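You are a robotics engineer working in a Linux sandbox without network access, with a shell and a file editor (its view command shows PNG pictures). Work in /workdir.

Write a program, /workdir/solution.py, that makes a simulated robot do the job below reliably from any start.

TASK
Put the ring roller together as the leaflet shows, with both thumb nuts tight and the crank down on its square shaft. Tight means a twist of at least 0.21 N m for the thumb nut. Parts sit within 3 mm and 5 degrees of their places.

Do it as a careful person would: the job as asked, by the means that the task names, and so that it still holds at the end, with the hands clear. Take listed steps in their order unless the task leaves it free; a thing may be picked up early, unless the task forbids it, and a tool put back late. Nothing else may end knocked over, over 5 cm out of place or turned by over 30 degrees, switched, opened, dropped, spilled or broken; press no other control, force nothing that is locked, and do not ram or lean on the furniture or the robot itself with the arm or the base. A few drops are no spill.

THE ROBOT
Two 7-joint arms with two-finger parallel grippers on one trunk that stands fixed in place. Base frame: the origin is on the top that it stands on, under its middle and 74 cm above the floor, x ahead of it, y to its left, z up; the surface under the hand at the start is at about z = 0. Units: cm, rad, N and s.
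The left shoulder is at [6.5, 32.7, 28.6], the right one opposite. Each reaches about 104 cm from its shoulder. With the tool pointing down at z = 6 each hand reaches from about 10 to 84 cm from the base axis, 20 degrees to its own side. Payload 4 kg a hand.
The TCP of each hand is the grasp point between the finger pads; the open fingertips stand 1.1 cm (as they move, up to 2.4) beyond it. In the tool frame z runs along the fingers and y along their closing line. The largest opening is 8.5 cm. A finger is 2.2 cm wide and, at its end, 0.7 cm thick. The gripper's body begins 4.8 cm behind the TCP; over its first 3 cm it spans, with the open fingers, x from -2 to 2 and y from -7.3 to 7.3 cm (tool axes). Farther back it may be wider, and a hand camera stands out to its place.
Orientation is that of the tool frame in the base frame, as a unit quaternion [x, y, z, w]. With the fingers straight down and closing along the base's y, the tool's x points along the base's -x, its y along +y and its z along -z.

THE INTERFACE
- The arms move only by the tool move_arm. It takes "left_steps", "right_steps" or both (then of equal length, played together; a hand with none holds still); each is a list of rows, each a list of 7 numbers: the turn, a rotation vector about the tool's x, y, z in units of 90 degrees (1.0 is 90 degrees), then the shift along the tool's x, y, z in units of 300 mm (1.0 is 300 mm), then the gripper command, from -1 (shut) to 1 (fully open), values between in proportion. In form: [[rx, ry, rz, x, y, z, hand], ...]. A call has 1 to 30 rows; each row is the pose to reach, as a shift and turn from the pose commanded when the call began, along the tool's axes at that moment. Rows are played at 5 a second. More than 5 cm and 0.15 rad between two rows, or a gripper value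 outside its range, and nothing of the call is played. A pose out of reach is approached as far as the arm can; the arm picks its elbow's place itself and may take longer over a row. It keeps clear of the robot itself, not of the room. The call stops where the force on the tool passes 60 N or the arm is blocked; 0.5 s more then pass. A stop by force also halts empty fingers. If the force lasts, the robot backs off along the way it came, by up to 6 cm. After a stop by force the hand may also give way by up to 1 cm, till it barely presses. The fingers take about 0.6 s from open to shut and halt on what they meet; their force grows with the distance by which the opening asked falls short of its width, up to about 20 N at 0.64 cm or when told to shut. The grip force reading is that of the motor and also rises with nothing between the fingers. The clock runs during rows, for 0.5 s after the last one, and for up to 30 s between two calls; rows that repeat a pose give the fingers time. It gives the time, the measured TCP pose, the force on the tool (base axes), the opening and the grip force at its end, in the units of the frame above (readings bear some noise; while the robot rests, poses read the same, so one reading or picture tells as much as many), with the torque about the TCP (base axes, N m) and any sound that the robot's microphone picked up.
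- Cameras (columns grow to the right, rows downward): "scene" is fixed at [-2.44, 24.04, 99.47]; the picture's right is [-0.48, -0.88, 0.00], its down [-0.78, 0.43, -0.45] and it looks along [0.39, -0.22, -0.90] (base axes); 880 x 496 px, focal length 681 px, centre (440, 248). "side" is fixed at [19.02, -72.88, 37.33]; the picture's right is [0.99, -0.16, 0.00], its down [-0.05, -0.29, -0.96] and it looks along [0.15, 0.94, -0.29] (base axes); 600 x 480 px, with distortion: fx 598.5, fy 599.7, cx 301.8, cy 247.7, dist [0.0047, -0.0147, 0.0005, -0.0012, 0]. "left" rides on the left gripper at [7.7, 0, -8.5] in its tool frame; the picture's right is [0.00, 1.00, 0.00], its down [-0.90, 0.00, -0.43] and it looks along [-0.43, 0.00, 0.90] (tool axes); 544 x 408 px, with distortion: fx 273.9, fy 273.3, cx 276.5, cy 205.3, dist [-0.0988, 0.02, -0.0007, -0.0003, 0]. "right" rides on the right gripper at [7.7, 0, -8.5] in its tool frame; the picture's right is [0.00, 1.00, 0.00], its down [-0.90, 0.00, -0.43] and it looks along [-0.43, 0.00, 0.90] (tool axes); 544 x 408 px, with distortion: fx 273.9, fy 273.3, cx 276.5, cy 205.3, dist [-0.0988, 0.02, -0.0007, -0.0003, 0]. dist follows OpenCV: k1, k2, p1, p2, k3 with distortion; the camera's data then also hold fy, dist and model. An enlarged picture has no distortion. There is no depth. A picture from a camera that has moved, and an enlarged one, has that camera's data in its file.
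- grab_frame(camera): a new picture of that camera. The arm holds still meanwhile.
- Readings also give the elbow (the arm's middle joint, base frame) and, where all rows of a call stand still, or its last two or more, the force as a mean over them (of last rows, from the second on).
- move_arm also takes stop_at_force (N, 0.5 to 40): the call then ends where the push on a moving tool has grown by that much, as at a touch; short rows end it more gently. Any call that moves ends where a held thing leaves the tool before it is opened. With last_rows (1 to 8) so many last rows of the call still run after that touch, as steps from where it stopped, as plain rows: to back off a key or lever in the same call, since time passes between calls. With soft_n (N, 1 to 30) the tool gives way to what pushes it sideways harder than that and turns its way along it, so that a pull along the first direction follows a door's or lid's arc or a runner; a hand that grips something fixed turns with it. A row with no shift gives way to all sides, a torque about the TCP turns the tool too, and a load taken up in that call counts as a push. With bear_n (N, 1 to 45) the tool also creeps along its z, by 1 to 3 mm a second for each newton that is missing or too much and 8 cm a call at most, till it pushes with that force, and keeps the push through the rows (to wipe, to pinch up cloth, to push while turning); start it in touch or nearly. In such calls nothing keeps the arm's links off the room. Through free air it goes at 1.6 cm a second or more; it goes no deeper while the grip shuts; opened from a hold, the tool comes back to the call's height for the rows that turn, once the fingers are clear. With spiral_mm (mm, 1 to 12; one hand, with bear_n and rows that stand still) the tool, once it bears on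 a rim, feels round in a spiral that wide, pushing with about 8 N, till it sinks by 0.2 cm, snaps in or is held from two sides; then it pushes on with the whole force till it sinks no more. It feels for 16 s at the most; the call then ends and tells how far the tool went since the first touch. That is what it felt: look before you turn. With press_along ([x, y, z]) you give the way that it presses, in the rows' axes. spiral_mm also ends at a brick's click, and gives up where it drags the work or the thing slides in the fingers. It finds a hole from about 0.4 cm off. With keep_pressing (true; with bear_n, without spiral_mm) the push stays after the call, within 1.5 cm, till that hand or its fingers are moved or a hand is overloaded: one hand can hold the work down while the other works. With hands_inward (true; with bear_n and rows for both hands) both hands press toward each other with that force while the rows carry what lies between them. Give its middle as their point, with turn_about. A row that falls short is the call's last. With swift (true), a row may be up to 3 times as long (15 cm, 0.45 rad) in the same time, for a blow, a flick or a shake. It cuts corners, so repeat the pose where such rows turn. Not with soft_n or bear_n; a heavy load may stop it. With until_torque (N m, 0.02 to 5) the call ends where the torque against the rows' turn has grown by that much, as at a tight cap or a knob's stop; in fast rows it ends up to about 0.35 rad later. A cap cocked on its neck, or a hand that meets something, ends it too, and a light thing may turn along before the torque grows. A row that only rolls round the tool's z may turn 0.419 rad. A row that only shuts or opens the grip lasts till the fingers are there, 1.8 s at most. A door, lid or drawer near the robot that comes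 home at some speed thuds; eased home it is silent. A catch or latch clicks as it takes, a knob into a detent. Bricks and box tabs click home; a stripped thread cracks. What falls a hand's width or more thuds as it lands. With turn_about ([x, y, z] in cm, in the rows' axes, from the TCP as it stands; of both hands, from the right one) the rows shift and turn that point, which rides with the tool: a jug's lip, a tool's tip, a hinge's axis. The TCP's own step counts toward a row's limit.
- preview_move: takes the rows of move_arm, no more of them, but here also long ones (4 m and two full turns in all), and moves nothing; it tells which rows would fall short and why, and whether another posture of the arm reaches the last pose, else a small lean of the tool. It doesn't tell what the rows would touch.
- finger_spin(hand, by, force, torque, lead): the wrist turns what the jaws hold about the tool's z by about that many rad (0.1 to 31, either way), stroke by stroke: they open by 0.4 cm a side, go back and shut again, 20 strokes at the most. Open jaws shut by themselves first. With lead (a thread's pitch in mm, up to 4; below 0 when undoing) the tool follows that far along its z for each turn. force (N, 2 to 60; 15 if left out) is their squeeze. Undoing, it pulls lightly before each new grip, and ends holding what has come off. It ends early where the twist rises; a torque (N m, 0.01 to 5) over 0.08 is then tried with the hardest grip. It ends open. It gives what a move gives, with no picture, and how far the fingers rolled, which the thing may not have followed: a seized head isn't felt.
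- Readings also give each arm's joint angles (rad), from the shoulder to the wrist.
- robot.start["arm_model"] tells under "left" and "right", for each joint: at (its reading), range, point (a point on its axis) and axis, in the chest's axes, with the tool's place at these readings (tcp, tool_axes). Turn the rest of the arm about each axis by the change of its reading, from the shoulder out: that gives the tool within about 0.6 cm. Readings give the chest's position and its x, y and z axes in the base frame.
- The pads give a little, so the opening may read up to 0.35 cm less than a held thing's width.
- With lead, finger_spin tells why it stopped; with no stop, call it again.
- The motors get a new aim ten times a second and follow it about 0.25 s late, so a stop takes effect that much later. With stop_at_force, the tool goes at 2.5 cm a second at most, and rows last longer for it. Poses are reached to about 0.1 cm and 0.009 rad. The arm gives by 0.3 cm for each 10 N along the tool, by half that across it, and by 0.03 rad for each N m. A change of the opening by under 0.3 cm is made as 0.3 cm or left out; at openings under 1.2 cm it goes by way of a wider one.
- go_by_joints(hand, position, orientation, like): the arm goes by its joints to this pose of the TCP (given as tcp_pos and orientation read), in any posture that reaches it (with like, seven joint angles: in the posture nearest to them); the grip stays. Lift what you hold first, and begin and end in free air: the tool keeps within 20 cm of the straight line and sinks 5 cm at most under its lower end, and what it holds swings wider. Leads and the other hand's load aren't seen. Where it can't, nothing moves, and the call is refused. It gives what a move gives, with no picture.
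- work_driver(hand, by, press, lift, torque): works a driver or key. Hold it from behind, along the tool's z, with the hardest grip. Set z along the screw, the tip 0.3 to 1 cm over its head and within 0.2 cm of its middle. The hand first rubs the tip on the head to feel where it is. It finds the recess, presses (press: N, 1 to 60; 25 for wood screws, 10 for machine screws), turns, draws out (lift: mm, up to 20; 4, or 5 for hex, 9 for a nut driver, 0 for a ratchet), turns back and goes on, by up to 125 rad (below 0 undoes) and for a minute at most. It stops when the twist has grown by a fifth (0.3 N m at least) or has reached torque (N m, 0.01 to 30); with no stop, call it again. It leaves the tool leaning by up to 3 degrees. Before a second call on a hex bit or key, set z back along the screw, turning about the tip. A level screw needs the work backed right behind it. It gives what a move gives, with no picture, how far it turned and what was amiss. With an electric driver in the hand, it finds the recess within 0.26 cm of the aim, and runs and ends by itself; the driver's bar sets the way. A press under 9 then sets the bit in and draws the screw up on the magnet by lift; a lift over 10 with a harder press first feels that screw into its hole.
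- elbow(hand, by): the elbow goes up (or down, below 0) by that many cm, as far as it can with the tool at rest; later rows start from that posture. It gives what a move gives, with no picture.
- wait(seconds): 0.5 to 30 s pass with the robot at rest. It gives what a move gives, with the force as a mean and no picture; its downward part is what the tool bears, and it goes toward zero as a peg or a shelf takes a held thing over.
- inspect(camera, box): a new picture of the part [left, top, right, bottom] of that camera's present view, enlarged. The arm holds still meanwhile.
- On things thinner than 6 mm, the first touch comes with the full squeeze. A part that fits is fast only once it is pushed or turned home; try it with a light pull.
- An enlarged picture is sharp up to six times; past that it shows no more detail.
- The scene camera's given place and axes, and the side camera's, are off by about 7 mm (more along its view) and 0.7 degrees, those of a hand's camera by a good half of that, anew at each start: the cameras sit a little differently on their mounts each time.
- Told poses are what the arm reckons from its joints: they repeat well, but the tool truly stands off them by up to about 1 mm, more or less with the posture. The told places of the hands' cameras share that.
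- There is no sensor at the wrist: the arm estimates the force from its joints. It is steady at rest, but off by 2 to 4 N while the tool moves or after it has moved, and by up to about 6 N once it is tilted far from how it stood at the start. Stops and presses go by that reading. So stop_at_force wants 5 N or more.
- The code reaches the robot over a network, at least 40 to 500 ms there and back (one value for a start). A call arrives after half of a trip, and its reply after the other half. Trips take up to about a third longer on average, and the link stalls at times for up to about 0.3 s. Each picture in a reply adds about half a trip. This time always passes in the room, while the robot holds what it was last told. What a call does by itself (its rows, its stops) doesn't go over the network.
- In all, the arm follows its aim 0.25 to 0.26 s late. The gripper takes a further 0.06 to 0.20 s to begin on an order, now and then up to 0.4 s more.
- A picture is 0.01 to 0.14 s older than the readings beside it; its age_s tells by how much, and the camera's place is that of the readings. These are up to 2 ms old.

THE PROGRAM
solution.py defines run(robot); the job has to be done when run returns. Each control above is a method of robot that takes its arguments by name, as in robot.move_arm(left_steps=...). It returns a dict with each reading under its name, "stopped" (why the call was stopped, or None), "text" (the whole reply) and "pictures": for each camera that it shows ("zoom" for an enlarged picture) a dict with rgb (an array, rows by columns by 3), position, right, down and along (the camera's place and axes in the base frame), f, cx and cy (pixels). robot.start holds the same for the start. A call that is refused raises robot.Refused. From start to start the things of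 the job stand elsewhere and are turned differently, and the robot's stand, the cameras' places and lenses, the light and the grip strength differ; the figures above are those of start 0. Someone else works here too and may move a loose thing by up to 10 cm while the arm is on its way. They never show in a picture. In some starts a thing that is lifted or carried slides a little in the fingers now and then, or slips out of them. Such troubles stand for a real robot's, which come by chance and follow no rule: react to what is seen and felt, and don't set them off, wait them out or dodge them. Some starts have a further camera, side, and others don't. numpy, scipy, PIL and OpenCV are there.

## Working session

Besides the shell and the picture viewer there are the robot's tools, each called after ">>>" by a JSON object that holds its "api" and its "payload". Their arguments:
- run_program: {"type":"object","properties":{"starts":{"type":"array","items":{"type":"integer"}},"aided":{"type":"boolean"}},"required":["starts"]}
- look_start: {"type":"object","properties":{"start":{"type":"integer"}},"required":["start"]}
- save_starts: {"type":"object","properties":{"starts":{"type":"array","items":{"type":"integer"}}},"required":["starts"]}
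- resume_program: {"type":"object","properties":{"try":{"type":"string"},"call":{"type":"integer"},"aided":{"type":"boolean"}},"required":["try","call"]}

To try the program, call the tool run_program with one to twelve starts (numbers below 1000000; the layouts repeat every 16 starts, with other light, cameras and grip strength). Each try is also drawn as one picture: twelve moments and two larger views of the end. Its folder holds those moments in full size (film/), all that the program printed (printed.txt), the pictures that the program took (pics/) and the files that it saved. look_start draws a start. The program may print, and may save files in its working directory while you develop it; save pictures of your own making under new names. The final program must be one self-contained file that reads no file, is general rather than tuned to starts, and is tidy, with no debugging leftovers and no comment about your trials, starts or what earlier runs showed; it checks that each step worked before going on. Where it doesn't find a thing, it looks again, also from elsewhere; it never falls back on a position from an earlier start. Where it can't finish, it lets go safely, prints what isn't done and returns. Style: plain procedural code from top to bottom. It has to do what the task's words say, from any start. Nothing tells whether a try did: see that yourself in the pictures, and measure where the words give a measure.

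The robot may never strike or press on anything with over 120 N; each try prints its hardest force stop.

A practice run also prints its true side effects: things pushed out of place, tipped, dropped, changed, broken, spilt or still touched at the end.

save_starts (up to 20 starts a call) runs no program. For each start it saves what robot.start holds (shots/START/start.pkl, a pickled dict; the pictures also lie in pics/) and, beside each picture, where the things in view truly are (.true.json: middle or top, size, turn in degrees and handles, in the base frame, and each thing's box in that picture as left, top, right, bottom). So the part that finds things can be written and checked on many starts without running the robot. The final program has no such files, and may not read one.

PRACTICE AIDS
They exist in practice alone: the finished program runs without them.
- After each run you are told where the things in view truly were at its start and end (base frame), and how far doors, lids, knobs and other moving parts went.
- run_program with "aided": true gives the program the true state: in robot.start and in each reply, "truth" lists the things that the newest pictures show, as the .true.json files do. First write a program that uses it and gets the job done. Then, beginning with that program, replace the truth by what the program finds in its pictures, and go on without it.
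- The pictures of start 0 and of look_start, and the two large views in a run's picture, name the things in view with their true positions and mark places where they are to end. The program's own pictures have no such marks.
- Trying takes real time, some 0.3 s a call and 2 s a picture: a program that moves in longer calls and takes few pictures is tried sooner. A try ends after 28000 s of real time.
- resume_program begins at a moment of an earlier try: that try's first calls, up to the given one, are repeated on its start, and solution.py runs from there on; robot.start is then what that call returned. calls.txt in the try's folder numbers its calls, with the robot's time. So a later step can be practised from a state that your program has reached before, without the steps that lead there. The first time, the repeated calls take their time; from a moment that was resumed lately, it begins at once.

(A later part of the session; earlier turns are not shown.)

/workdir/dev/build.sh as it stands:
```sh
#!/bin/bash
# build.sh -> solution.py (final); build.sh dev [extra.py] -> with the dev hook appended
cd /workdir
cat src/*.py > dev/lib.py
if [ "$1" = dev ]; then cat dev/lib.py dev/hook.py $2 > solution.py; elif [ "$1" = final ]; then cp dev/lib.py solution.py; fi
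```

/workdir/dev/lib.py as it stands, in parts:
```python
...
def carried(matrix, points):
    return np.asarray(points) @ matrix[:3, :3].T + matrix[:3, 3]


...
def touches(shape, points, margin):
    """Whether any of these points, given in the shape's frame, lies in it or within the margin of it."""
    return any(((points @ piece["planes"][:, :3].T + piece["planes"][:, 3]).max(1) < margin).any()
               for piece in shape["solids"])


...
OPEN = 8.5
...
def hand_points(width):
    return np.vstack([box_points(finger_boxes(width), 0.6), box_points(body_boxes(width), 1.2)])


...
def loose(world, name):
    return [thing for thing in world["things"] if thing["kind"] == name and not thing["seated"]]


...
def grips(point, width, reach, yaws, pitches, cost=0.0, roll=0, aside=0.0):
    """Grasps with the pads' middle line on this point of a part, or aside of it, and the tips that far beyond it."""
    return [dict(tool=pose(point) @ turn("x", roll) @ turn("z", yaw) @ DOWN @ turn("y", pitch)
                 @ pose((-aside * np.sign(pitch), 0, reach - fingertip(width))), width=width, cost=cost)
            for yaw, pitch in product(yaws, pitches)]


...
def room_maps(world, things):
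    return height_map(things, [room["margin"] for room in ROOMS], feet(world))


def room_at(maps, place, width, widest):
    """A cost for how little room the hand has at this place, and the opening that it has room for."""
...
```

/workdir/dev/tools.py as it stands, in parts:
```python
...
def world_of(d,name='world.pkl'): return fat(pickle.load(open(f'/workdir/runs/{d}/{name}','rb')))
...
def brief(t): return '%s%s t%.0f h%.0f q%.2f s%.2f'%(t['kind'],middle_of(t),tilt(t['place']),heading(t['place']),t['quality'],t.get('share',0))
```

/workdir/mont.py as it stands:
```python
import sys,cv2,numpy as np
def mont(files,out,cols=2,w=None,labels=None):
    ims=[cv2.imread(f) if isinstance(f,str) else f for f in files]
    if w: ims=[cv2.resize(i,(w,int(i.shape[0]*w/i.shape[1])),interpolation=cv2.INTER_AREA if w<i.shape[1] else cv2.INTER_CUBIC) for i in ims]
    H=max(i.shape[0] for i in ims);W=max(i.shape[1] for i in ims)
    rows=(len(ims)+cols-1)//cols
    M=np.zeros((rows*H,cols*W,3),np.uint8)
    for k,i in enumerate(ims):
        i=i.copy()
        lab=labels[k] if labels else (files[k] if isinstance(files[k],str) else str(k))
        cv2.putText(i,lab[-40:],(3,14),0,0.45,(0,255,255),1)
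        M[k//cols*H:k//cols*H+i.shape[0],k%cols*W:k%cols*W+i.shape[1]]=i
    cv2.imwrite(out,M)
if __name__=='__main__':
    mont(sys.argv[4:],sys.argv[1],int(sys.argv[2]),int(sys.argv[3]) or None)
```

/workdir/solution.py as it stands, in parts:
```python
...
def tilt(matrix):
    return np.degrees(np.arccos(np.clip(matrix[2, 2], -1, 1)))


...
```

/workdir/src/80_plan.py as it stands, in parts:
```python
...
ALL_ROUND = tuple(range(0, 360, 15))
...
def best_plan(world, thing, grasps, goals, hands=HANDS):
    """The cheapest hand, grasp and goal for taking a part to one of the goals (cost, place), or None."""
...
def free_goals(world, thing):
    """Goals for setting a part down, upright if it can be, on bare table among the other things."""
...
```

View /workdir/runs/029_start107/film.png

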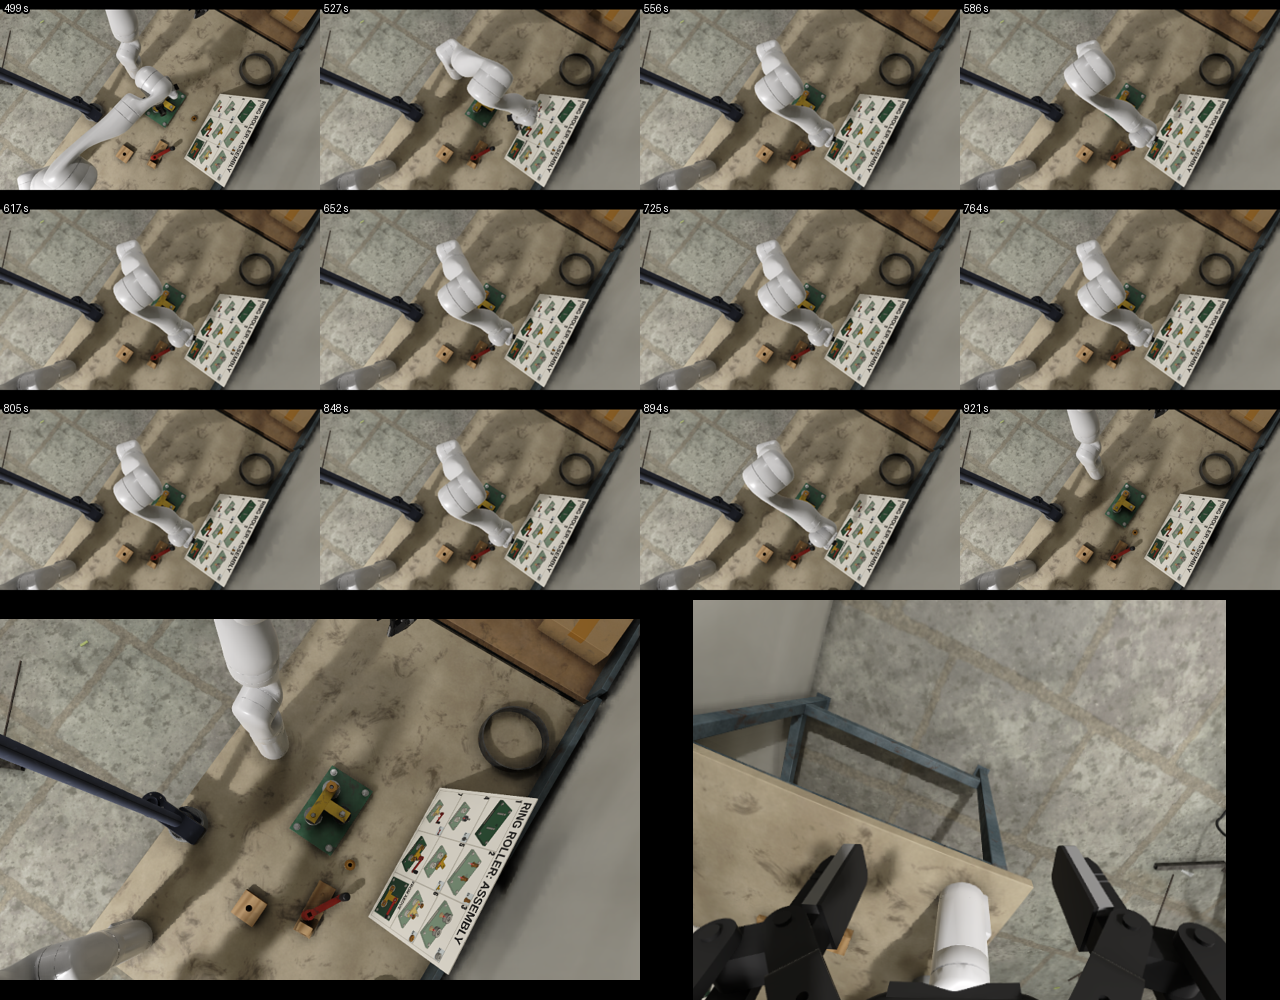

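```bash
cd /workdir && dev/build.sh lib && cd dev && python - <<'E'
from tools import *
w=world_of('029_start107');nut=dict(loose(w,'nut')[0]);print(brief(nut))
maps=room_maps(w,[t for t in w['things'] if t['kind']!='nut' or t['seated']])
for reach,aside in((.2,.5),(.38,.6),(.38,.7),(.3,.6),(.3,.65),(.25,.55)):
  for pitch in(-135,135):
    g=grips((0,0,.8),3.,reach,[90],[pitch],aside=aside)[0];T=nut['place']@g['tool']
    low=[carried(T,hand_points(x))[:,2].min() for x in(3.,3.5,3.9,5.)]
    back=nut['place']  # pad centre line on the nut
    print(reach,aside,pitch,'lowest',np.array(low),'room',room_at(maps,T,3.,OPEN),'touch',[touches(nut['shape'],carried(g['tool'],hand_points(x)),.3) for x in(3.9,4.4,5.)],'tcp',g['tool'][:3,3])
E
```

```text
nut[44.   16.01  0.76] t180 h-30 q0.76 s1.00
0.2 0.5 -135 lowest [0.14 0.17 0.21 0.32] room (0.0, 5.0) touch [False, False, False] tcp [-0.   -1.17 -1.07]
0.2 0.5 135 lowest [0.14 0.17 0.21 0.32] room (inf, None) touch [False, False, False] tcp [ 0.    1.17 -1.07]
0.38 0.6 -135 lowest [0.08 0.12 0.15 0.26] room (0.0, 5.0) touch [False, False, False] tcp [-0.   -0.97 -1.02]
0.38 0.6 135 lowest [0.08 0.12 0.15 0.26] room (inf, None) touch [False, False, False] tcp [ 0.    0.97 -1.02]
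0.38 0.7 -135 lowest [0.16 0.19 0.22 0.34] room (0.0, 5.0) touch [False, False, False] tcp [-0.   -0.9  -1.09]
0.38 0.7 135 lowest [0.16 0.19 0.22 0.34] room (inf, None) touch [False, False, False] tcp [ 0.    0.9  -1.09]
0.3 0.6 -135 lowest [0.14 0.17 0.21 0.32] room (0.0, 5.0) touch [False, False, False] tcp [-0.   -1.02 -1.07]
0.3 0.6 135 lowest [0.14 0.17 0.21 0.32] room (inf, None) touch [False, False, False] tcp [ 0.    1.02 -1.07]
0.3 0.65 -135 lowest [0.18 0.21 0.24 0.36] room (0.0, 5.0) touch [False, False, False] tcp [-0.   -0.99 -1.11]
0.3 0.65 135 lowest [0.18 0.21 0.24 0.36] room (inf, None) touch [False, False, False] tcp [ 0.    0.99 -1.11]
0.25 0.55 -135 lowest [0.14 0.17 0.21 0.32] room (0.0, 5.0) touch [False, False, False] tcp [-0.   -1.09 -1.07]
0.25 0.55 135 lowest [0.14 0.17 0.21 0.32] room (inf, None) touch [False, False, False] tcp [ 0.    1.09 -1.07]
```

```bash
cd /workdir/dev && python - <<'E'
from tools import *
w=world_of('029_start107');nut=loose(w,'nut')[0];w['held']=None
goals=free_goals(w,nut);print(len(goals),sorted({(round(tilt(p)),round(c)) for c,p in goals})[:40])
for reach,aside in((.2,.5),(.38,.7),(.3,.6)):
    G=grips((0,0,.8),3.,reach,ALL_ROUND,(-135,135),aside=aside)
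    p=best_plan(w,nut,G,goals);print(reach,aside,p and (p['cost'],p['hand'],tilt(p['goal']),p['goal'][:3,3]))
E
grep -n 'aside' ../src/80_plan.py; diff <(sed -n '1,/DEV HOOK/p' ../runs/022_start107/solution.py) <(sed -n '1,/DEV HOOK/p' ../runs/029_start107/solution.py) | grep -c '^[<>]'
```

```text
816 [(0, 1), (0, 2), (90, 20), (90, 21), (90, 22), (90, 23), (90, 24), (90, 36), (90, 37), (180, 48), (180, 49)]
0.2 0.5 (np.float64(28.715147807045742), 'left', np.float64(90.0), array([33.62,  9.35,  1.5 ]))
0.38 0.7 (np.float64(53.86964413630524), 'left', np.float64(179.9636474820362), array([44. , 16. ,  1.5]))
0.3 0.6 (np.float64(28.719387079284957), 'left', np.float64(90.0), array([33.62,  9.35,  1.5 ]))
13:def grips(point, width, reach, yaws, pitches, cost=0.0, roll=0, aside=0.0):
14:    """Grasps with the pads' middle line on this point of a part, or aside of it, and the tips that far beyond it."""
16:                 @ pose((-aside * np.sign(pitch), 0, reach - fingertip(width))), width=width, cost=cost)
34:        grasps += grips((0, 0, 2.1), width, 0.45, yaws, (-45, 45), 1, aside=0.55) if name == "bush" else []
37:        grasps = grips((0, 0, 0.8), width, 0.38, yaws, (-135, 135), aside=0.7) if name == "nut" else []
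170
```

```bash
cd /workdir && cat dev/cfg.json && sed -n 1,140p src/80_plan.py
```

```text
{"resume":"022_start107/w_229.pkl","quick":1,"until":8}
# ---------------------------------------------------------------- choosing a grasp

ALL_ROUND = tuple(range(0, 360, 15))
HOVER = pose((0, 0, -7))
LETTING_GO = 0.9
ROOMS = (dict(margin=1.2, slack=2.0, cost=0.0), dict(margin=0.6, slack=1.4, cost=0.7),
         dict(margin=0.2, slack=0.9, cost=2.0))
HOLDS = dict(bush=(2.0, [(2.1, 1.3, 0), (2.1, 0.35, 2)]), roller=(5.0, [(1.5, 1.3, 0), (1.5, 0.8, 0.5)]),
             drive=(5.0, [(3.3, 1.3, 0), (3.3, 0.7, 0.3)]), nut=(3.0, [(0.95, 0.75, 0), (1.1, 0.25, 1)]))
ENDS = dict(bush=(0, 3.5, 0.5), roller=(0, 3.0, 0.5), drive=(1.8, 4.8, -1.3), nut=(0, 1.5, 0.5))


def grips(point, width, reach, yaws, pitches, cost=0.0, roll=0, aside=0.0):
    """Grasps with the pads' middle line on this point of a part, or aside of it, and the tips that far beyond it."""
    return [dict(tool=pose(point) @ turn("x", roll) @ turn("z", yaw) @ DOWN @ turn("y", pitch)
                 @ pose((-aside * np.sign(pitch), 0, reach - fingertip(width))), width=width, cost=cost)
            for yaw, pitch in product(yaws, pitches)]


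def upper_side(thing):
    """For a round part that lies on its side, the direction about its axis that points up; else None."""
    up = thing["place"][2, :3]
    return np.degrees(np.arctan2(up[1], up[0])) if thing["kind"] in ROUND_PARTS and abs(up[2]) < 0.95 else None


def round_grasps(thing):
    """The ways of holding a round part: across it, by its two ends if it lies, and askew so as to turn it over."""
    name, side = thing["kind"], upper_side(thing)
    width, holds = HOLDS[name]
    if side is not None:
        yaws, pitches = (side, side + 180), range(-135, 136, 15)
        low, high, reach = ENDS[name]
        grasps = grips((0, 0, (low + high) / 2), high - low, reach, (0, 180), ALL_ROUND, 4, 90)
        grasps += grips((0, 0, 2.1), width, 0.45, yaws, (-45, 45), 1, aside=0.55) if name == "bush" else []
    elif tilt(thing["place"]) > 90:
        yaws, pitches = ALL_ROUND, (-150, -135, 180)
        grasps = grips((0, 0, 0.8), width, 0.38, yaws, (-135, 135), aside=0.7) if name == "nut" else []
    else:
        yaws, pitches, grasps = ALL_ROUND, (-15, 0, 15, 30, 45), []
    return grasps + [grasp for height, reach, cost in holds
                     for grasp in grips((0, 0, height), width, reach, yaws, pitches, cost)]


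def grasps_for(thing):
    """The ways of holding a part: the tool's place in the part's frame, the width held, and a cost."""
    if thing["kind"] == "bridge":
        return (grips((3, 0, 0.5), 3.2, 0.35, (0, 180), [0]) + grips((4.2, 0, 0.5), 3.2, 0.35, (0, 180), [0], 2)
                + grips((3.6, 0, 0.7), 3.2, 0.15, (0, 180), (-20, 20), 2)
                + [grasp for y in (-4.2, -3.3, 3.3, 4.2)
                   for grasp in grips((0, y, 0.55), 3.0, 0.2, (90, 270), (-15, 0, 15), 2 * abs(y) - 2)])
    if thing["kind"] == "crank":
        return ([grasp for x, reach, yaw in product((3, 4, 5, 6, 7), (1.2, 0.7, 0.4), (0, 180))
                 for grasp in grips((x, 0, 2.8), 1.75, reach, [yaw], range(-30, 31, 15),
                                    abs(x - 4.5) / 2 + 1.2 - reach + yaw / 120)]
                + [grasp for x, reach, roll in product((3, 4.5, 6, 7.3), (0.7, -0.05), (-90, 90))
                   for grasp in grips((x, 0, 2.8), 0.76, reach, (0, 180), (-20, 0, 20),
                                      abs(x - 4.5) / 2 + 2 - 1.5 * reach, roll)]
                + [grasp for reach in (1.2, 0.35)
                   for grasp in grips((10.05, 0, 6), 2.28, reach, (90, 270), (-60, -45, -30, 30, 45, 60), 6.2 - reach)])
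    return round_grasps(thing)


def room_maps(world, things):
    return height_map(things, [room["margin"] for room in ROOMS], feet(world))


def room_at(maps, place, width, widest):
    """A cost for how little room the hand has at this place, and the opening that it has room for."""
    for heights, room in zip(maps, ROOMS):
        opened = min(width + min(room["slack"], widest), OPEN)
        if all(sunk(heights, place, hand_points(each)) < -0.08 for each in (opened, width + 0.5)):
            return room["cost"], opened
    return np.inf, None


def hardship(world, hand, places):
    """A cost for having the tool at and over these places: strain, lean, and likeness to places it failed to reach."""
    costs = np.max([strain(world, hand, each) for each in (places, places @ HOVER, raised(places, 9))], axis=0)
    lean = np.degrees(np.arccos(np.clip(-places[:, 2, 2], -1, 1)))
    costs += lean / 22 + 5 * ramp(lean, 50, 80)
    for failed in (place for which, place in world["balked"] if which == hand):
        costs += 15 * ramp(-norm((places - failed)[:, :3] * (2, 2, 2, 0.1), axis=(1, 2)), -2.5, 0)
    return costs


def best_plan(world, thing, grasps, goals, hands=HANDS):
    """The cheapest hand, grasp and goal for taking a part to one of the goals (cost, place), or None."""
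    tools = np.array([grasp["tool"] for grasp in grasps]).reshape(-1, 4, 4)
    starts, ends = thing["place"] @ tools, np.array([place for _, place in goals]).reshape(1, -1, 4, 4) @ tools[:, None]
    rows, columns = np.nonzero((starts[:, 2, 2, None] < -0.3) & (ends[..., 2, 2] < -0.3))
    if not len(rows):
        return None
    ends, goal_costs, costs = ends[rows, columns], np.array([cost for cost, _ in goals])[columns], []
    for hand in hands:
        taking = hardship(world, hand, starts) + effort(world, hand, starts) + [grasp["cost"] for grasp in grasps]
        carrying = 0.3 * np.abs(joints(world, hand, ends) - joints(world, hand, starts)[rows]).max(1)
        costs.append(taking[rows] + carrying + hardship(world, hand, ends) + goal_costs)
    costs, maps = np.array(costs), room_maps(world, without(world["things"], thing))
    best, least, rooms = None, np.inf, {}
    for side, k in zip(*np.unravel_index(np.argsort(costs, axis=None), costs.shape)):
        if costs[side, k] >= least:
            break
        row, grasp = rows[k], grasps[rows[k]]
        if row not in rooms:
            rooms[row] = (0, OPEN) if thing is world["held"] else room_at(maps, starts[row], grasp["width"], OPEN)
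            if rooms[row][1] and touches(thing["shape"], carried(grasp["tool"], hand_points(rooms[row][1])), 0.3):
                rooms[row] = (0 if thing is world["held"] else np.inf), None
        cost = costs[side, k] + rooms[row][0]
        if cost < least:
            cost += room_at(maps, ends[k], grasp["width"], LETTING_GO)[0]
        if cost < least:
            least = cost
            best = dict(cost=cost, hand=hands[side], grasp=grasp["tool"], width=grasp["width"], opening=rooms[row][1],
                        goal=goals[columns[k]][1])
    return best


def stretch(world, hand, spots):
    """A cost for spots too near this hand's shoulder, or too far from it, for the tool to stand upright there."""
    distance = norm(spots - world["shoulder"][hand][:2], axis=-1)
    return 8 * (ramp(-distance, -31, -24) + ramp(distance, 62, 72))


def stance_costs(world, thing, stance, moves):
    """A cost for leaving a part in this stance after each of these moves: how hard it then is to stand it up."""
    if tilt(stance) < 45:
        return np.zeros(len(moves))
    maps, costs = room_maps(world, without(world["things"], thing)), [np.full(len(moves), 20)]
    for grasp in grasps_for(dict(thing, place=stance)):
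        if max(grasp["tool"][2, 2], (stance @ grasp["tool"])[2, 2]) < -0.55:
            tools = np.vstack([moves @ stance, moves @ KINDS[thing["kind"]]["stances"][0][0]]) @ grasp["tool"]
            rooms = [room_at(maps, tool, grasp["width"], OPEN)[0] for tool in tools]
            for hand in HANDS:
                taking, standing = np.split(hardship(world, hand, tools) + rooms, 2)
                costs.append(taking + standing.min() / 2)
    return 15 + np.min(costs, axis=0)


def free_goals(world, thing):
    """Goals for setting a part down, upright if it can be, on bare table among the other things."""
```

```bash
cd /workdir && wc -l src/*.py && cat dev/build.sh && cat dev/t_drop.py
```

```text
   20 src/00_header.py
   50 src/10_frames.py
   67 src/20_shapes.py
   68 src/21_things.py
   64 src/22_robot.py
  112 src/30_views.py
  204 src/40_fit.py
  192 src/50_find.py
  223 src/60_motion.py
  198 src/70_survey.py
  178 src/80_plan.py
  365 src/90_steps.py
 1741 total
#!/bin/bash
# build.sh -> solution.py (final); build.sh dev [extra.py] -> with the dev hook appended
cd /workdir
cat src/*.py > dev/lib.py
if [ "$1" = dev ]; then cat dev/lib.py dev/hook.py $2 > solution.py; elif [ "$1" = final ]; then cp dev/lib.py solution.py; fi
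"""offline: a part lies dropped at a random place; can the planner get it seated?"""
import sys;ARG=sys.argv[1:];sys.argv[1:]=['99'];src=open('/workdir/dev/t_logic.py').read();exec(src[:src.index('for s in map')])
import multiprocessing as mp
def one(seed):
    global out
    rng=np.random.default_rng(seed);s=int(rng.integers(16));w=fat(W[s]);w['robot']=Fake(w);w['undone']=[];out=[]
    k=int(rng.choice([0,1,0,1,2,3,4,6,7,6,7,8]));name,seat=STEPS[k]
    for n,st in STEPS[:k]:
        t=loose(w,n)[0];t.update(place=w['plate']@st,seated=True)
    t=loose(w,name)[0]
    for o in loose(w,name)[1:]: o['quality']=.6
    t['quality']=.9;others=without(w['things'],t);stances=KINDS[name]['stances'];j=int(rng.integers(1,len(stances)))
    if name=='bush' and j==2 or name=='drive' and j==2: j=1
    H,=height_map(others,[.1],feet(w));p0=middle_of(t)[:2];P=w['plate'][:2,3]
    for _ in range(999):
        xy=p0+(P-p0)*rng.random()+rng.normal(size=2)*7;pl=pose((*xy,0))@turn('z',rng.random()*360)@stances[j][0]
        on=np.abs(carried(inv(w['plate']),(*xy,0))[:2]/(6,10)).max()<1;pl=raised(pl,2*on)
        if sunk(H,pl,t['shape']['marks'][:,:3])<.01 and 2<xy[0]<55: break
    t['place']=pl;t0=time.process_time();ok=lib.fit_part(w,name,seat)
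    return ok,name,j,'%d L%d %s st%d at %s rel%s cpu %.0f: %s %s'%(seed,s,name,j,xy.round(),(xy-P).round(),time.process_time()-t0,' | '.join(out)[:330],w['robot'].bad[:1])
if __name__=='__main__':
    res=mp.Pool(2).map(one,range(int(ARG[0]),int(ARG[1])),1);cnt={}
    for ok,n,j,l in res:
        cnt.setdefault((n,j),[]).append(ok)
        if not ok or l.count('|')>=4 or 'LIMIT' in l: print('OK ' if ok else 'BAD',l)
    print({k:'%d/%d'%(sum(v),len(v)) for k,v in sorted(cnt.items())})
```

```bash
cd /workdir && sed -n 140,180p src/80_plan.py && cat src/90_steps.py
```

```text
    """Goals for setting a part down, upright if it can be, on bare table among the other things."""
    name = thing["kind"]
    heights, = height_map(without(world["things"], thing), [thing["shape"]["radius"] + 2.5], feet(world))
    bounds = ConvexHull([middle_of(other)[:2] for other in world["things"] if other["kind"] != "leaflet"]
                        + list(carried(world["plate"], ring(21, 0))[:, :2])).equations
    spots = np.array(list(product(range(14, 54, 2), range(-60, 61, 2))))
    spots = spots[(spots @ bounds[:, :2].T + bounds[:, 2]).max(1) < 2]
    spots = spots[pick_pixels(heights, (spots - MAP_CORNER) / MAP_CELL) == 0]
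    space = np.min([norm(spots - foot, axis=1) for foot in feet(world)], axis=0)
    posts = carried(world["plate"], (-3, 0, 0))[:2]
    costs = np.min([stretch(world, hand, spots) + stretch(world, hand, posts) for hand in HANDS], axis=0)
    costs += 3 * ramp(-space, -20, -10) + 3 * ramp(spots[:, 0], 42, 56)
    costs += norm(spots - middle_of(thing)[:2], axis=1) / 25
    moves = []
    while len(spots) and len(moves) < 48:
        spot = spots[costs.argmin()]
        moves += [(costs.min(), pose((*spot, 0)) @ turn("z", yaw)) for yaw in ALL_ROUND[::2]]
        far = norm(spots - spot, axis=1) > 10
        spots, costs = spots[far], costs[far]
    if not moves:
        return []
    costs, moves = map(np.array, zip(*moves))
    spins = ALL_ROUND[::3] if tilt(thing["place"]) > 162 else [-(upper_side(thing) or 0)]
    stances = [stance for stance, _ in KINDS[name]["stances"]]
    stances = [(0, stance, spins) for stance in stances[:1] + (stances[2:] if name == "crank" else stances[1:2])]
    stances.append((12, resting(name, pose(rotation=thing["place"][:3, :3])), [0]))
    goals = []
    for extra, stance, spins in stances:
        totals = extra + costs + stance_costs(world, thing, stance, moves)
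        goals += [goal for spin in spins for goal in zip(totals, moves @ stance @ turn("z", spin))]
    return goals


def covers(thing, shape, place):
    """Whether a thing stands over any of this shape at this place."""
    heights, = height_map([thing], [0.2])
    return sunk(heights, place, shape["marks"][:, :3]) > 0.3


# ---------------------------------------------------------------- handling parts

AS_TAKEN = (0.01, 0.015, 0.015, 0.15, 0.08, 0.12)
PIVOTED = (0.02, 0.2, 0.04, 0.8, 0.1, 0.8)
WRENCHED = (0.15, 0.2, 0.15, 1.0, 0.15, 1.0)


def known(world, thing):
    return any(thing is other for other in world["things"])


def reach_for(world, thing, plan):
    """Takes the open hand to where it hovers over its grasp on a part; False if it doesn't get there."""
    hand, tool = plan["hand"], thing["place"] @ plan["grasp"]
    set_grip(world, hand, plan["opening"])
    if travel(world, hand, tool @ HOVER):
        return True
    world["balked"].append((hand, tool))
    return False


def close_on(world, thing, plan):
    """Goes in on a part from where the hand hovers and grips it; False, with the hand drawn back, if it isn't there."""
    hand, tool = plan["hand"], thing["place"] @ plan["grasp"]
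    set_grip(world, hand, plan["opening"])
    if move(world, hand, [tool @ HOVER, tool], stop_at_force=12):
        grip(world, hand, 0)
        if abs(opening(world, hand) - plan["width"] + 0.1) < 0.4:
            world["things"], world["held"] = without(world["things"], thing), dict(thing, **plan)
            return True
        grip(world, hand, plan["opening"])
    else:
        world["balked"].append((hand, tool))
    move(world, hand, [tool_place(world, hand) @ HOVER], 3)
    return False


def pick(world, thing, planner):
    """Takes hold of a part as the planner says, after a close look at it; one that isn't there is forgotten."""
    plan = planner(thing)
    for _ in range(4):
        if not plan:
            return False
        hand, hover = plan["hand"], thing["place"] @ plan["grasp"] @ HOVER
        if not reach_for(world, thing, plan):
            plan = planner(thing)
            continue
        notice(world, look(world, hand, middle_of(thing), thing["shape"]["radius"] + 3), thing)
        if not known(world, thing):
            notice(world, look(world, hand))
            return False
        plan = planner(thing)
        if plan and plan["hand"] == hand:
            change = untwist(inv(hover) @ thing["place"] @ plan["grasp"] @ HOVER)
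            if norm(change[:3]) < 0.3 and norm(change[3:]) < 2.5:
                taken = close_on(world, thing, plan)
                world["things"] = without(world["things"], thing)
                return taken
    return False


def still_held(world):
    """Whether the fingers, given time to shut, still have the part between them."""
    held = world["held"]
    grip(world, held["hand"], 0)
    if opening(world, held["hand"]) < 0.5 * held["width"]:
        let_go(world)
    return world["held"] is not None


def held_place(world):
    return tool_place(world, world["held"]["hand"]) @ inv(world["held"]["grasp"])


def measure_held(world):
    """Measures anew how the part sits in the fingers; False if it can't be made out."""
    held = world["held"]
    hand, name, shape = held["hand"], held["kind"], held["shape"]
    tool = tool_place(world, hand)
    view = look(world, hand, carried(held_place(world), shape["middle"]), shape["radius"] + 0.8)

    def tried(degrees, spread, stages):
        place = tool @ about((0, 0, 1.5), turn("y", degrees)) @ inv(held["grasp"])
        place = fit(view, shape, place, spread, stages, world["things"], tool[:3, :3])
        return sighting(view, name, place, world["things"])

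    seen = tried(0, AS_TAKEN, FINE)
    for spread, degrees in product((PIVOTED, WRENCHED), (0, -20, 20, -45, 45)):
        slid = best_of([tried(degrees, spread, way + FINE[1:]) for way in (BY_PAINT, BY_EDGES)])
        seen = slid if slid["quality"] > seen["quality"] + 0.04 else seen
        if seen["quality"] > 0.68:
            break
    if seen["quality"] > FOUND:
        held["grasp"] = inv(seen["place"]) @ tool
    held["place"] = held_place(world)
    return seen["quality"] > FOUND


def carry(world, place):
    """Takes the held part over the things to a place in free air; False if it doesn't get there."""
    held = world["held"]
    if travel(world, held["hand"], place @ held["grasp"]):
        return True
    if still_held(world):
        world["balked"].append((held["hand"], place @ held["grasp"]))
    return False


def let_go(world):
    """Opens the fingers a little and draws the hand back from the part."""
    held, world["held"] = world["held"], None
    grip(world, held["hand"], opening(world, held["hand"]) + LETTING_GO + 0.1)
    move(world, held["hand"], [tool_place(world, held["hand"]) @ HOVER], 3)


def set_down(world):
    """Puts the held part on a free piece of the table."""
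    for _ in range(3):
        held = world["held"]
        if not held:
            return
        held["place"] = held_place(world)
        grasp = dict(tool=held["grasp"], width=held["width"], cost=0)
        plan = best_plan(world, held, [grasp], free_goals(world, held), [held["hand"]])
        if plan and carry(world, raised(plan["goal"], 3)):
            measure_held(world)
            move(world, held["hand"], [raised(plan["goal"], 2) @ held["grasp"]], stop_at_force=8)
            break
    if world["held"]:
        height = carried(held_place(world), held["shape"]["corners"])[:, 2].min()
        move(world, held["hand"], [raised(tool_place(world, held["hand"]), -height)], stop_at_force=8)
        thing = dict(held, place=held_place(world))
        let_go(world)
        world["things"].append(thing)
        notice(world, look(world, held["hand"], middle_of(thing), thing["shape"]["radius"] + 4), thing)


def set_aside(world, thing):
    """Moves a part to where it is out of the way and easy to take; False if no hand can."""
    def planner(thing):
        return best_plan(world, thing, grasps_for(thing), free_goals(world, thing))

    if not planner(thing):
        return False
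    if pick(world, thing, planner):
        set_down(world)
    return True


# ---------------------------------------------------------------- putting it together

STEPS = (*(("bush", pose((*at, PLATE_TOP))) for at in POSTS),
         *(("roller", pose((*at, 2.3))) for at in POSTS),
         ("drive", pose((*SHAFT, 0.5))),
         ("bridge", pose((-3, 0, 5.5))),
         *(("nut", pose((*at, 6.5))) for at in POSTS),
         ("crank", pose((*SHAFT, 6.55)) @ turn("z", -90)))
ENTRY = dict(bush=5.45, roller=5.15, drive=1.5, bridge=3.9, nut=0.95, crank=2.9)
CRANK_SAG = about((0, 0, 0.5), turn("y", 3.5))
THREAD_LEAD = 0.15
STROKE = 3.8
TORQUES = (0.42, 0.38, 0.34, 0.3, 0.27, 0.25)


def seat_goals(world, name, seat):
    """The places at which a part would be on its seat, with a cost for those that leave the crank to be turned."""
    place = world["plate"] @ seat
    if name == "bridge":
        return [(0, place)]
    if name == "crank":
        square = (heading(inv(place) @ seated(world, "drive")["place"]) + 45) % 90 - 45
        return [(3 * (yaw != 0), place @ turn("z", square + yaw)) for yaw in (0, 90, 180, 270)]
    return [(1.5 * (name == "drive" and yaw % 90 != 0), place @ turn("z", yaw)) for yaw in ALL_ROUND]


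def read_square(world, crank):
    """Finds out how the drive roller's square stands: from the crank if that is on it, else by a look."""
    drive = seated(world, "drive")
    seen, top = crank, carried(drive["place"], (0, 0, 8))
    if offset(drive["place"], crank["place"])[0] > 1:
        hand = look_from_above(world, top, 22) or "scene"
        seen = measure(look(world, hand, top, 3), "drive", drive["place"], (0.005, 0.005, 0.5, 0.3, 0.3, 0.1),
                       without(world["things"], drive), [FINE])
    if seen["quality"] > FOUND:
        drive["place"] = drive["place"] @ turn("z", heading(inv(drive["place"]) @ seen["place"]))


def plate_shift(world, hand, part):
    """How far the plate seems off its place to this hand's camera, which is how far the arm is off here."""
    view = look(world, hand)
    others = without(world["things"], seated(world, "plate"), part) + [part]
    place = fit(view, SHAPES["plate"], world["plate"], (0.0003, 0.0003, 0.001, 0.1, 0.1, 0.01), FINE, others)
    return place @ inv(world["plate"]) if sighting(view, "plate", place, others)["quality"] > FOUND else pose()


def offset(goal, place):
    """How far a part is beside its goal, how far above it, and by how many degrees it leans."""
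    error = inv(goal) @ place
    return norm(error[:2, 3]), error[2, 3], tilt(error)


def lower_onto_seat(world):
    """Lines the held part up over its seat and lowers it till it is down, or a nut till it is on its stud."""
    held = world["held"]
    hand, name = held["hand"], held["kind"]
    entry, rest = ENTRY[name], ENTRY[name] * (name == "nut")
    for _ in range(3):
        if not carry(world, raised(held["goal"], entry + 2)) or not measure_held(world):
            return False
        goal = held["seat"] = plate_shift(world, hand, held) @ held["goal"]
        tool = goal @ held["grasp"]
        if room_at(room_maps(world, world["things"]), raised(tool, rest + 0.1), held["width"], LETTING_GO)[1] is None:
            return False
        move(world, hand, [raised(tool, entry + 0.4)], stop_at_force=10)
        move(world, hand, [raised(tool, rest - 0.1)], stop_at_force=10)
        for feeling in (False, True):
            if feeling:
                now = tool_place(world, hand)
                move(world, hand, [now], bear_n=15, spiral_mm=3, press_along=(-now[2, :3]).tolist())
            if not still_held(world):
                return False
            measure_held(world)
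            beside, above, lean = offset(goal, held["place"])
            if beside < 0.3 and above < rest + 0.22 and lean < 4:
                return True
            if beside > 0.4 or lean > 6 or name in ("nut", "crank"):
                break
        move(world, hand, [raised(tool_place(world, hand), max(entry + 1.5 - above, 1))], 2)
    return False


def run_down(world):
    """Turns the nut that was just set on its stud most of the way down, in long strokes; False if it is gone."""
    nut = world["held"]
    hand, wide = nut["hand"], nut["width"] + LETTING_GO
    grip(world, hand, wide)
    upright = turn("z", heading(tool_place(world, hand) @ DOWN)) @ DOWN
    move(world, hand, [pose(carried(nut["seat"], (0, 0, ENTRY["nut"] + 2.45))) @ upright])
    for _ in range(9):
        wind_wrist(world, hand, -STROKE / 2)
        grip(world, hand, 0)
        if abs(opening(world, hand) - nut["width"]) > 0.4:
            return False
        stroke(world, hand, STROKE, STROKE * THREAD_LEAD / (2 * np.pi))
        grip(world, hand, wide)
    wind_wrist(world, hand, -0.5)
    return True


def tighten(world):
    """Turns the nut between the fingers till it is tight, asking for less twist each time that they only slip."""
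    hand = world["held"]["hand"]
    for torque in TORQUES:
        world["reading"] = world["robot"].finger_spin(hand=hand, by=13, lead=10 * THREAD_LEAD, torque=torque)
        if "rose to the torque" in (world["reading"]["stopped"] or ""):
            return True
    return False


def confirm(world, part):
    """Looks, if need be from two places, whether a part that was let go is at its goal; notes it as seated or loose."""
    hand, name, shape, others = part["hand"], part["kind"], part["shape"], world["things"]
    sag = CRANK_SAG if name == "crank" else pose()
    part["place"], world["things"] = part["goal"], others + [part]
    for again in (False, True):
        if again:
            hand = look_from_above(world, middle_of(part), 28) or hand
        goal = plate_shift(world, hand, part) @ part["goal"]
        view = look(world, hand, middle_of(part), shape["radius"] + 1)
        seen = measure(view, name, goal @ sag, (0.02, 0.02, 0.3, 0.1, 0.1, 0.6), others, (FINE, BY_EDGES, BY_PAINT))
        beside, above, lean = offset(goal, seen["place"] @ inv(sag))
        if seen["quality"] > FOUND and beside < 0.3 and above < 0.28 and lean < 4:
            part.update(seen, place=part["goal"] @ turn("z", heading(inv(goal) @ seen["place"])), seated=True)
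            return True
    world["things"] = others + [seen] * int(seen["quality"] > 0.6)
    notice(world, view)
    return False


def fit_part(world, name, seat):
    """Finds a part of this kind, frees it, and puts it on the seat; False if that can't be done."""
    def planner(thing):
        grasps = [grasp for grasp in grasps_for(thing) if name != "nut" or grasp["tool"][2, 2] < -0.999]
        lying_crank = name == "crank" and tilt(thing["place"]) > 45
        return None if lying_crank else best_plan(world, thing, grasps, seat_goals(world, name, seat))

    goal = world["plate"] @ seat
    for _ in range(20):
        survey(world, PARTS)
        if not loose(world, name):
            return False
        thing = max(loose(world, name), key=lambda thing: thing["quality"] + covers(thing, thing["shape"], goal))
        if name == "crank":
            read_square(world, thing)
        others = sorted((other for kind in PARTS for other in without(loose(world, kind), thing)),
                        key=lambda other: norm(middle_of(other) - middle_of(thing)))
        in_the_way = [other for other in others if covers(other, thing["shape"], goal)
                      or middle_of(other)[2] > middle_of(thing)[2] and covers(other, thing["shape"], thing["place"])]
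        near = [other for other in others if norm(middle_of(other) - middle_of(thing)) < other["shape"]["radius"] + 10]
        if in_the_way or not planner(thing):
            if not any(set_aside(world, other) for other in in_the_way or [thing] + near):
                return False
        elif pick(world, thing, planner):
            part = world["held"]
            threaded = name == "nut" and offset(goal, part["place"])[0] < 0.3
            tight = name != "nut"
            if threaded or lower_onto_seat(world):
                tight = tight or (threaded or run_down(world)) and tighten(world)
                let_go(world)
            elif world["held"]:
                set_down(world)
                continue
            if confirm(world, part):
                world["undone"] += [] if tight else ["tighten a nut"]
                return True
    return False


def turn_crank(world):
    """Swings the seated crank round to where the leaflet shows it; False if that can't be done."""
    def angle_left():
        return heading(inv(seated(world, "crank")["place"]) @ world["plate"] @ STEPS[-1][1])

    for attempt in range(6):
        crank, angle = seated(world, "crank"), np.clip(angle_left(), -90, 90)
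        arc = [crank["place"] @ turn("z", degrees) for degrees in np.linspace(0, angle, 13)]
        grasps = [grasp for grasp in grasps_for(crank) if grasp["tool"][2, 2] < -0.8]
        plan = best_plan(world, crank, grasps, [(0, arc[-1])])
        if not plan or abs(angle) < 1.5 + 0.5 * attempt:
            break
        if reach_for(world, crank, plan) and close_on(world, crank, plan):
            part = world["held"]
            move(world, plan["hand"], [place @ plan["grasp"] for place in arc], stop_at_force=15)
            part["goal"] = crank["place"] @ turn("z", heading(inv(crank["place"]) @ held_place(world)))
            let_go(world)
            if not confirm(world, part) and not fit_part(world, *STEPS[-1]):
                world["undone"].insert(0, "fit a crank")
                return False
    return abs(angle_left()) < 5


def assemble(world):
    """Does the job step by step, and strikes each step off the list of what is undone."""
    clear_view(world)
    if not (find_bench(world) and calibrate(world)):
        return
    world["undone"].pop(0)
    survey(world, KINDS)
    for name, seat in STEPS:
        if not fit_part(world, name, seat):
            return
        world["undone"].pop(0)
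    if turn_crank(world):
        world["undone"].pop(0)


def run(robot):
    world = wake(robot)
    world["undone"] = ["find the base plate"] + ["fit a " + name for name, _ in STEPS] + ["turn the crank as shown"]
    for stage in (assemble, set_down, park_both):
        try:
            stage(world)
        except robot.Refused as refusal:
            print("The robot refused a call:", refusal)
    print("Not done: " + ", ".join(world["undone"]) if world["undone"] else "The ring roller is put together.")
```

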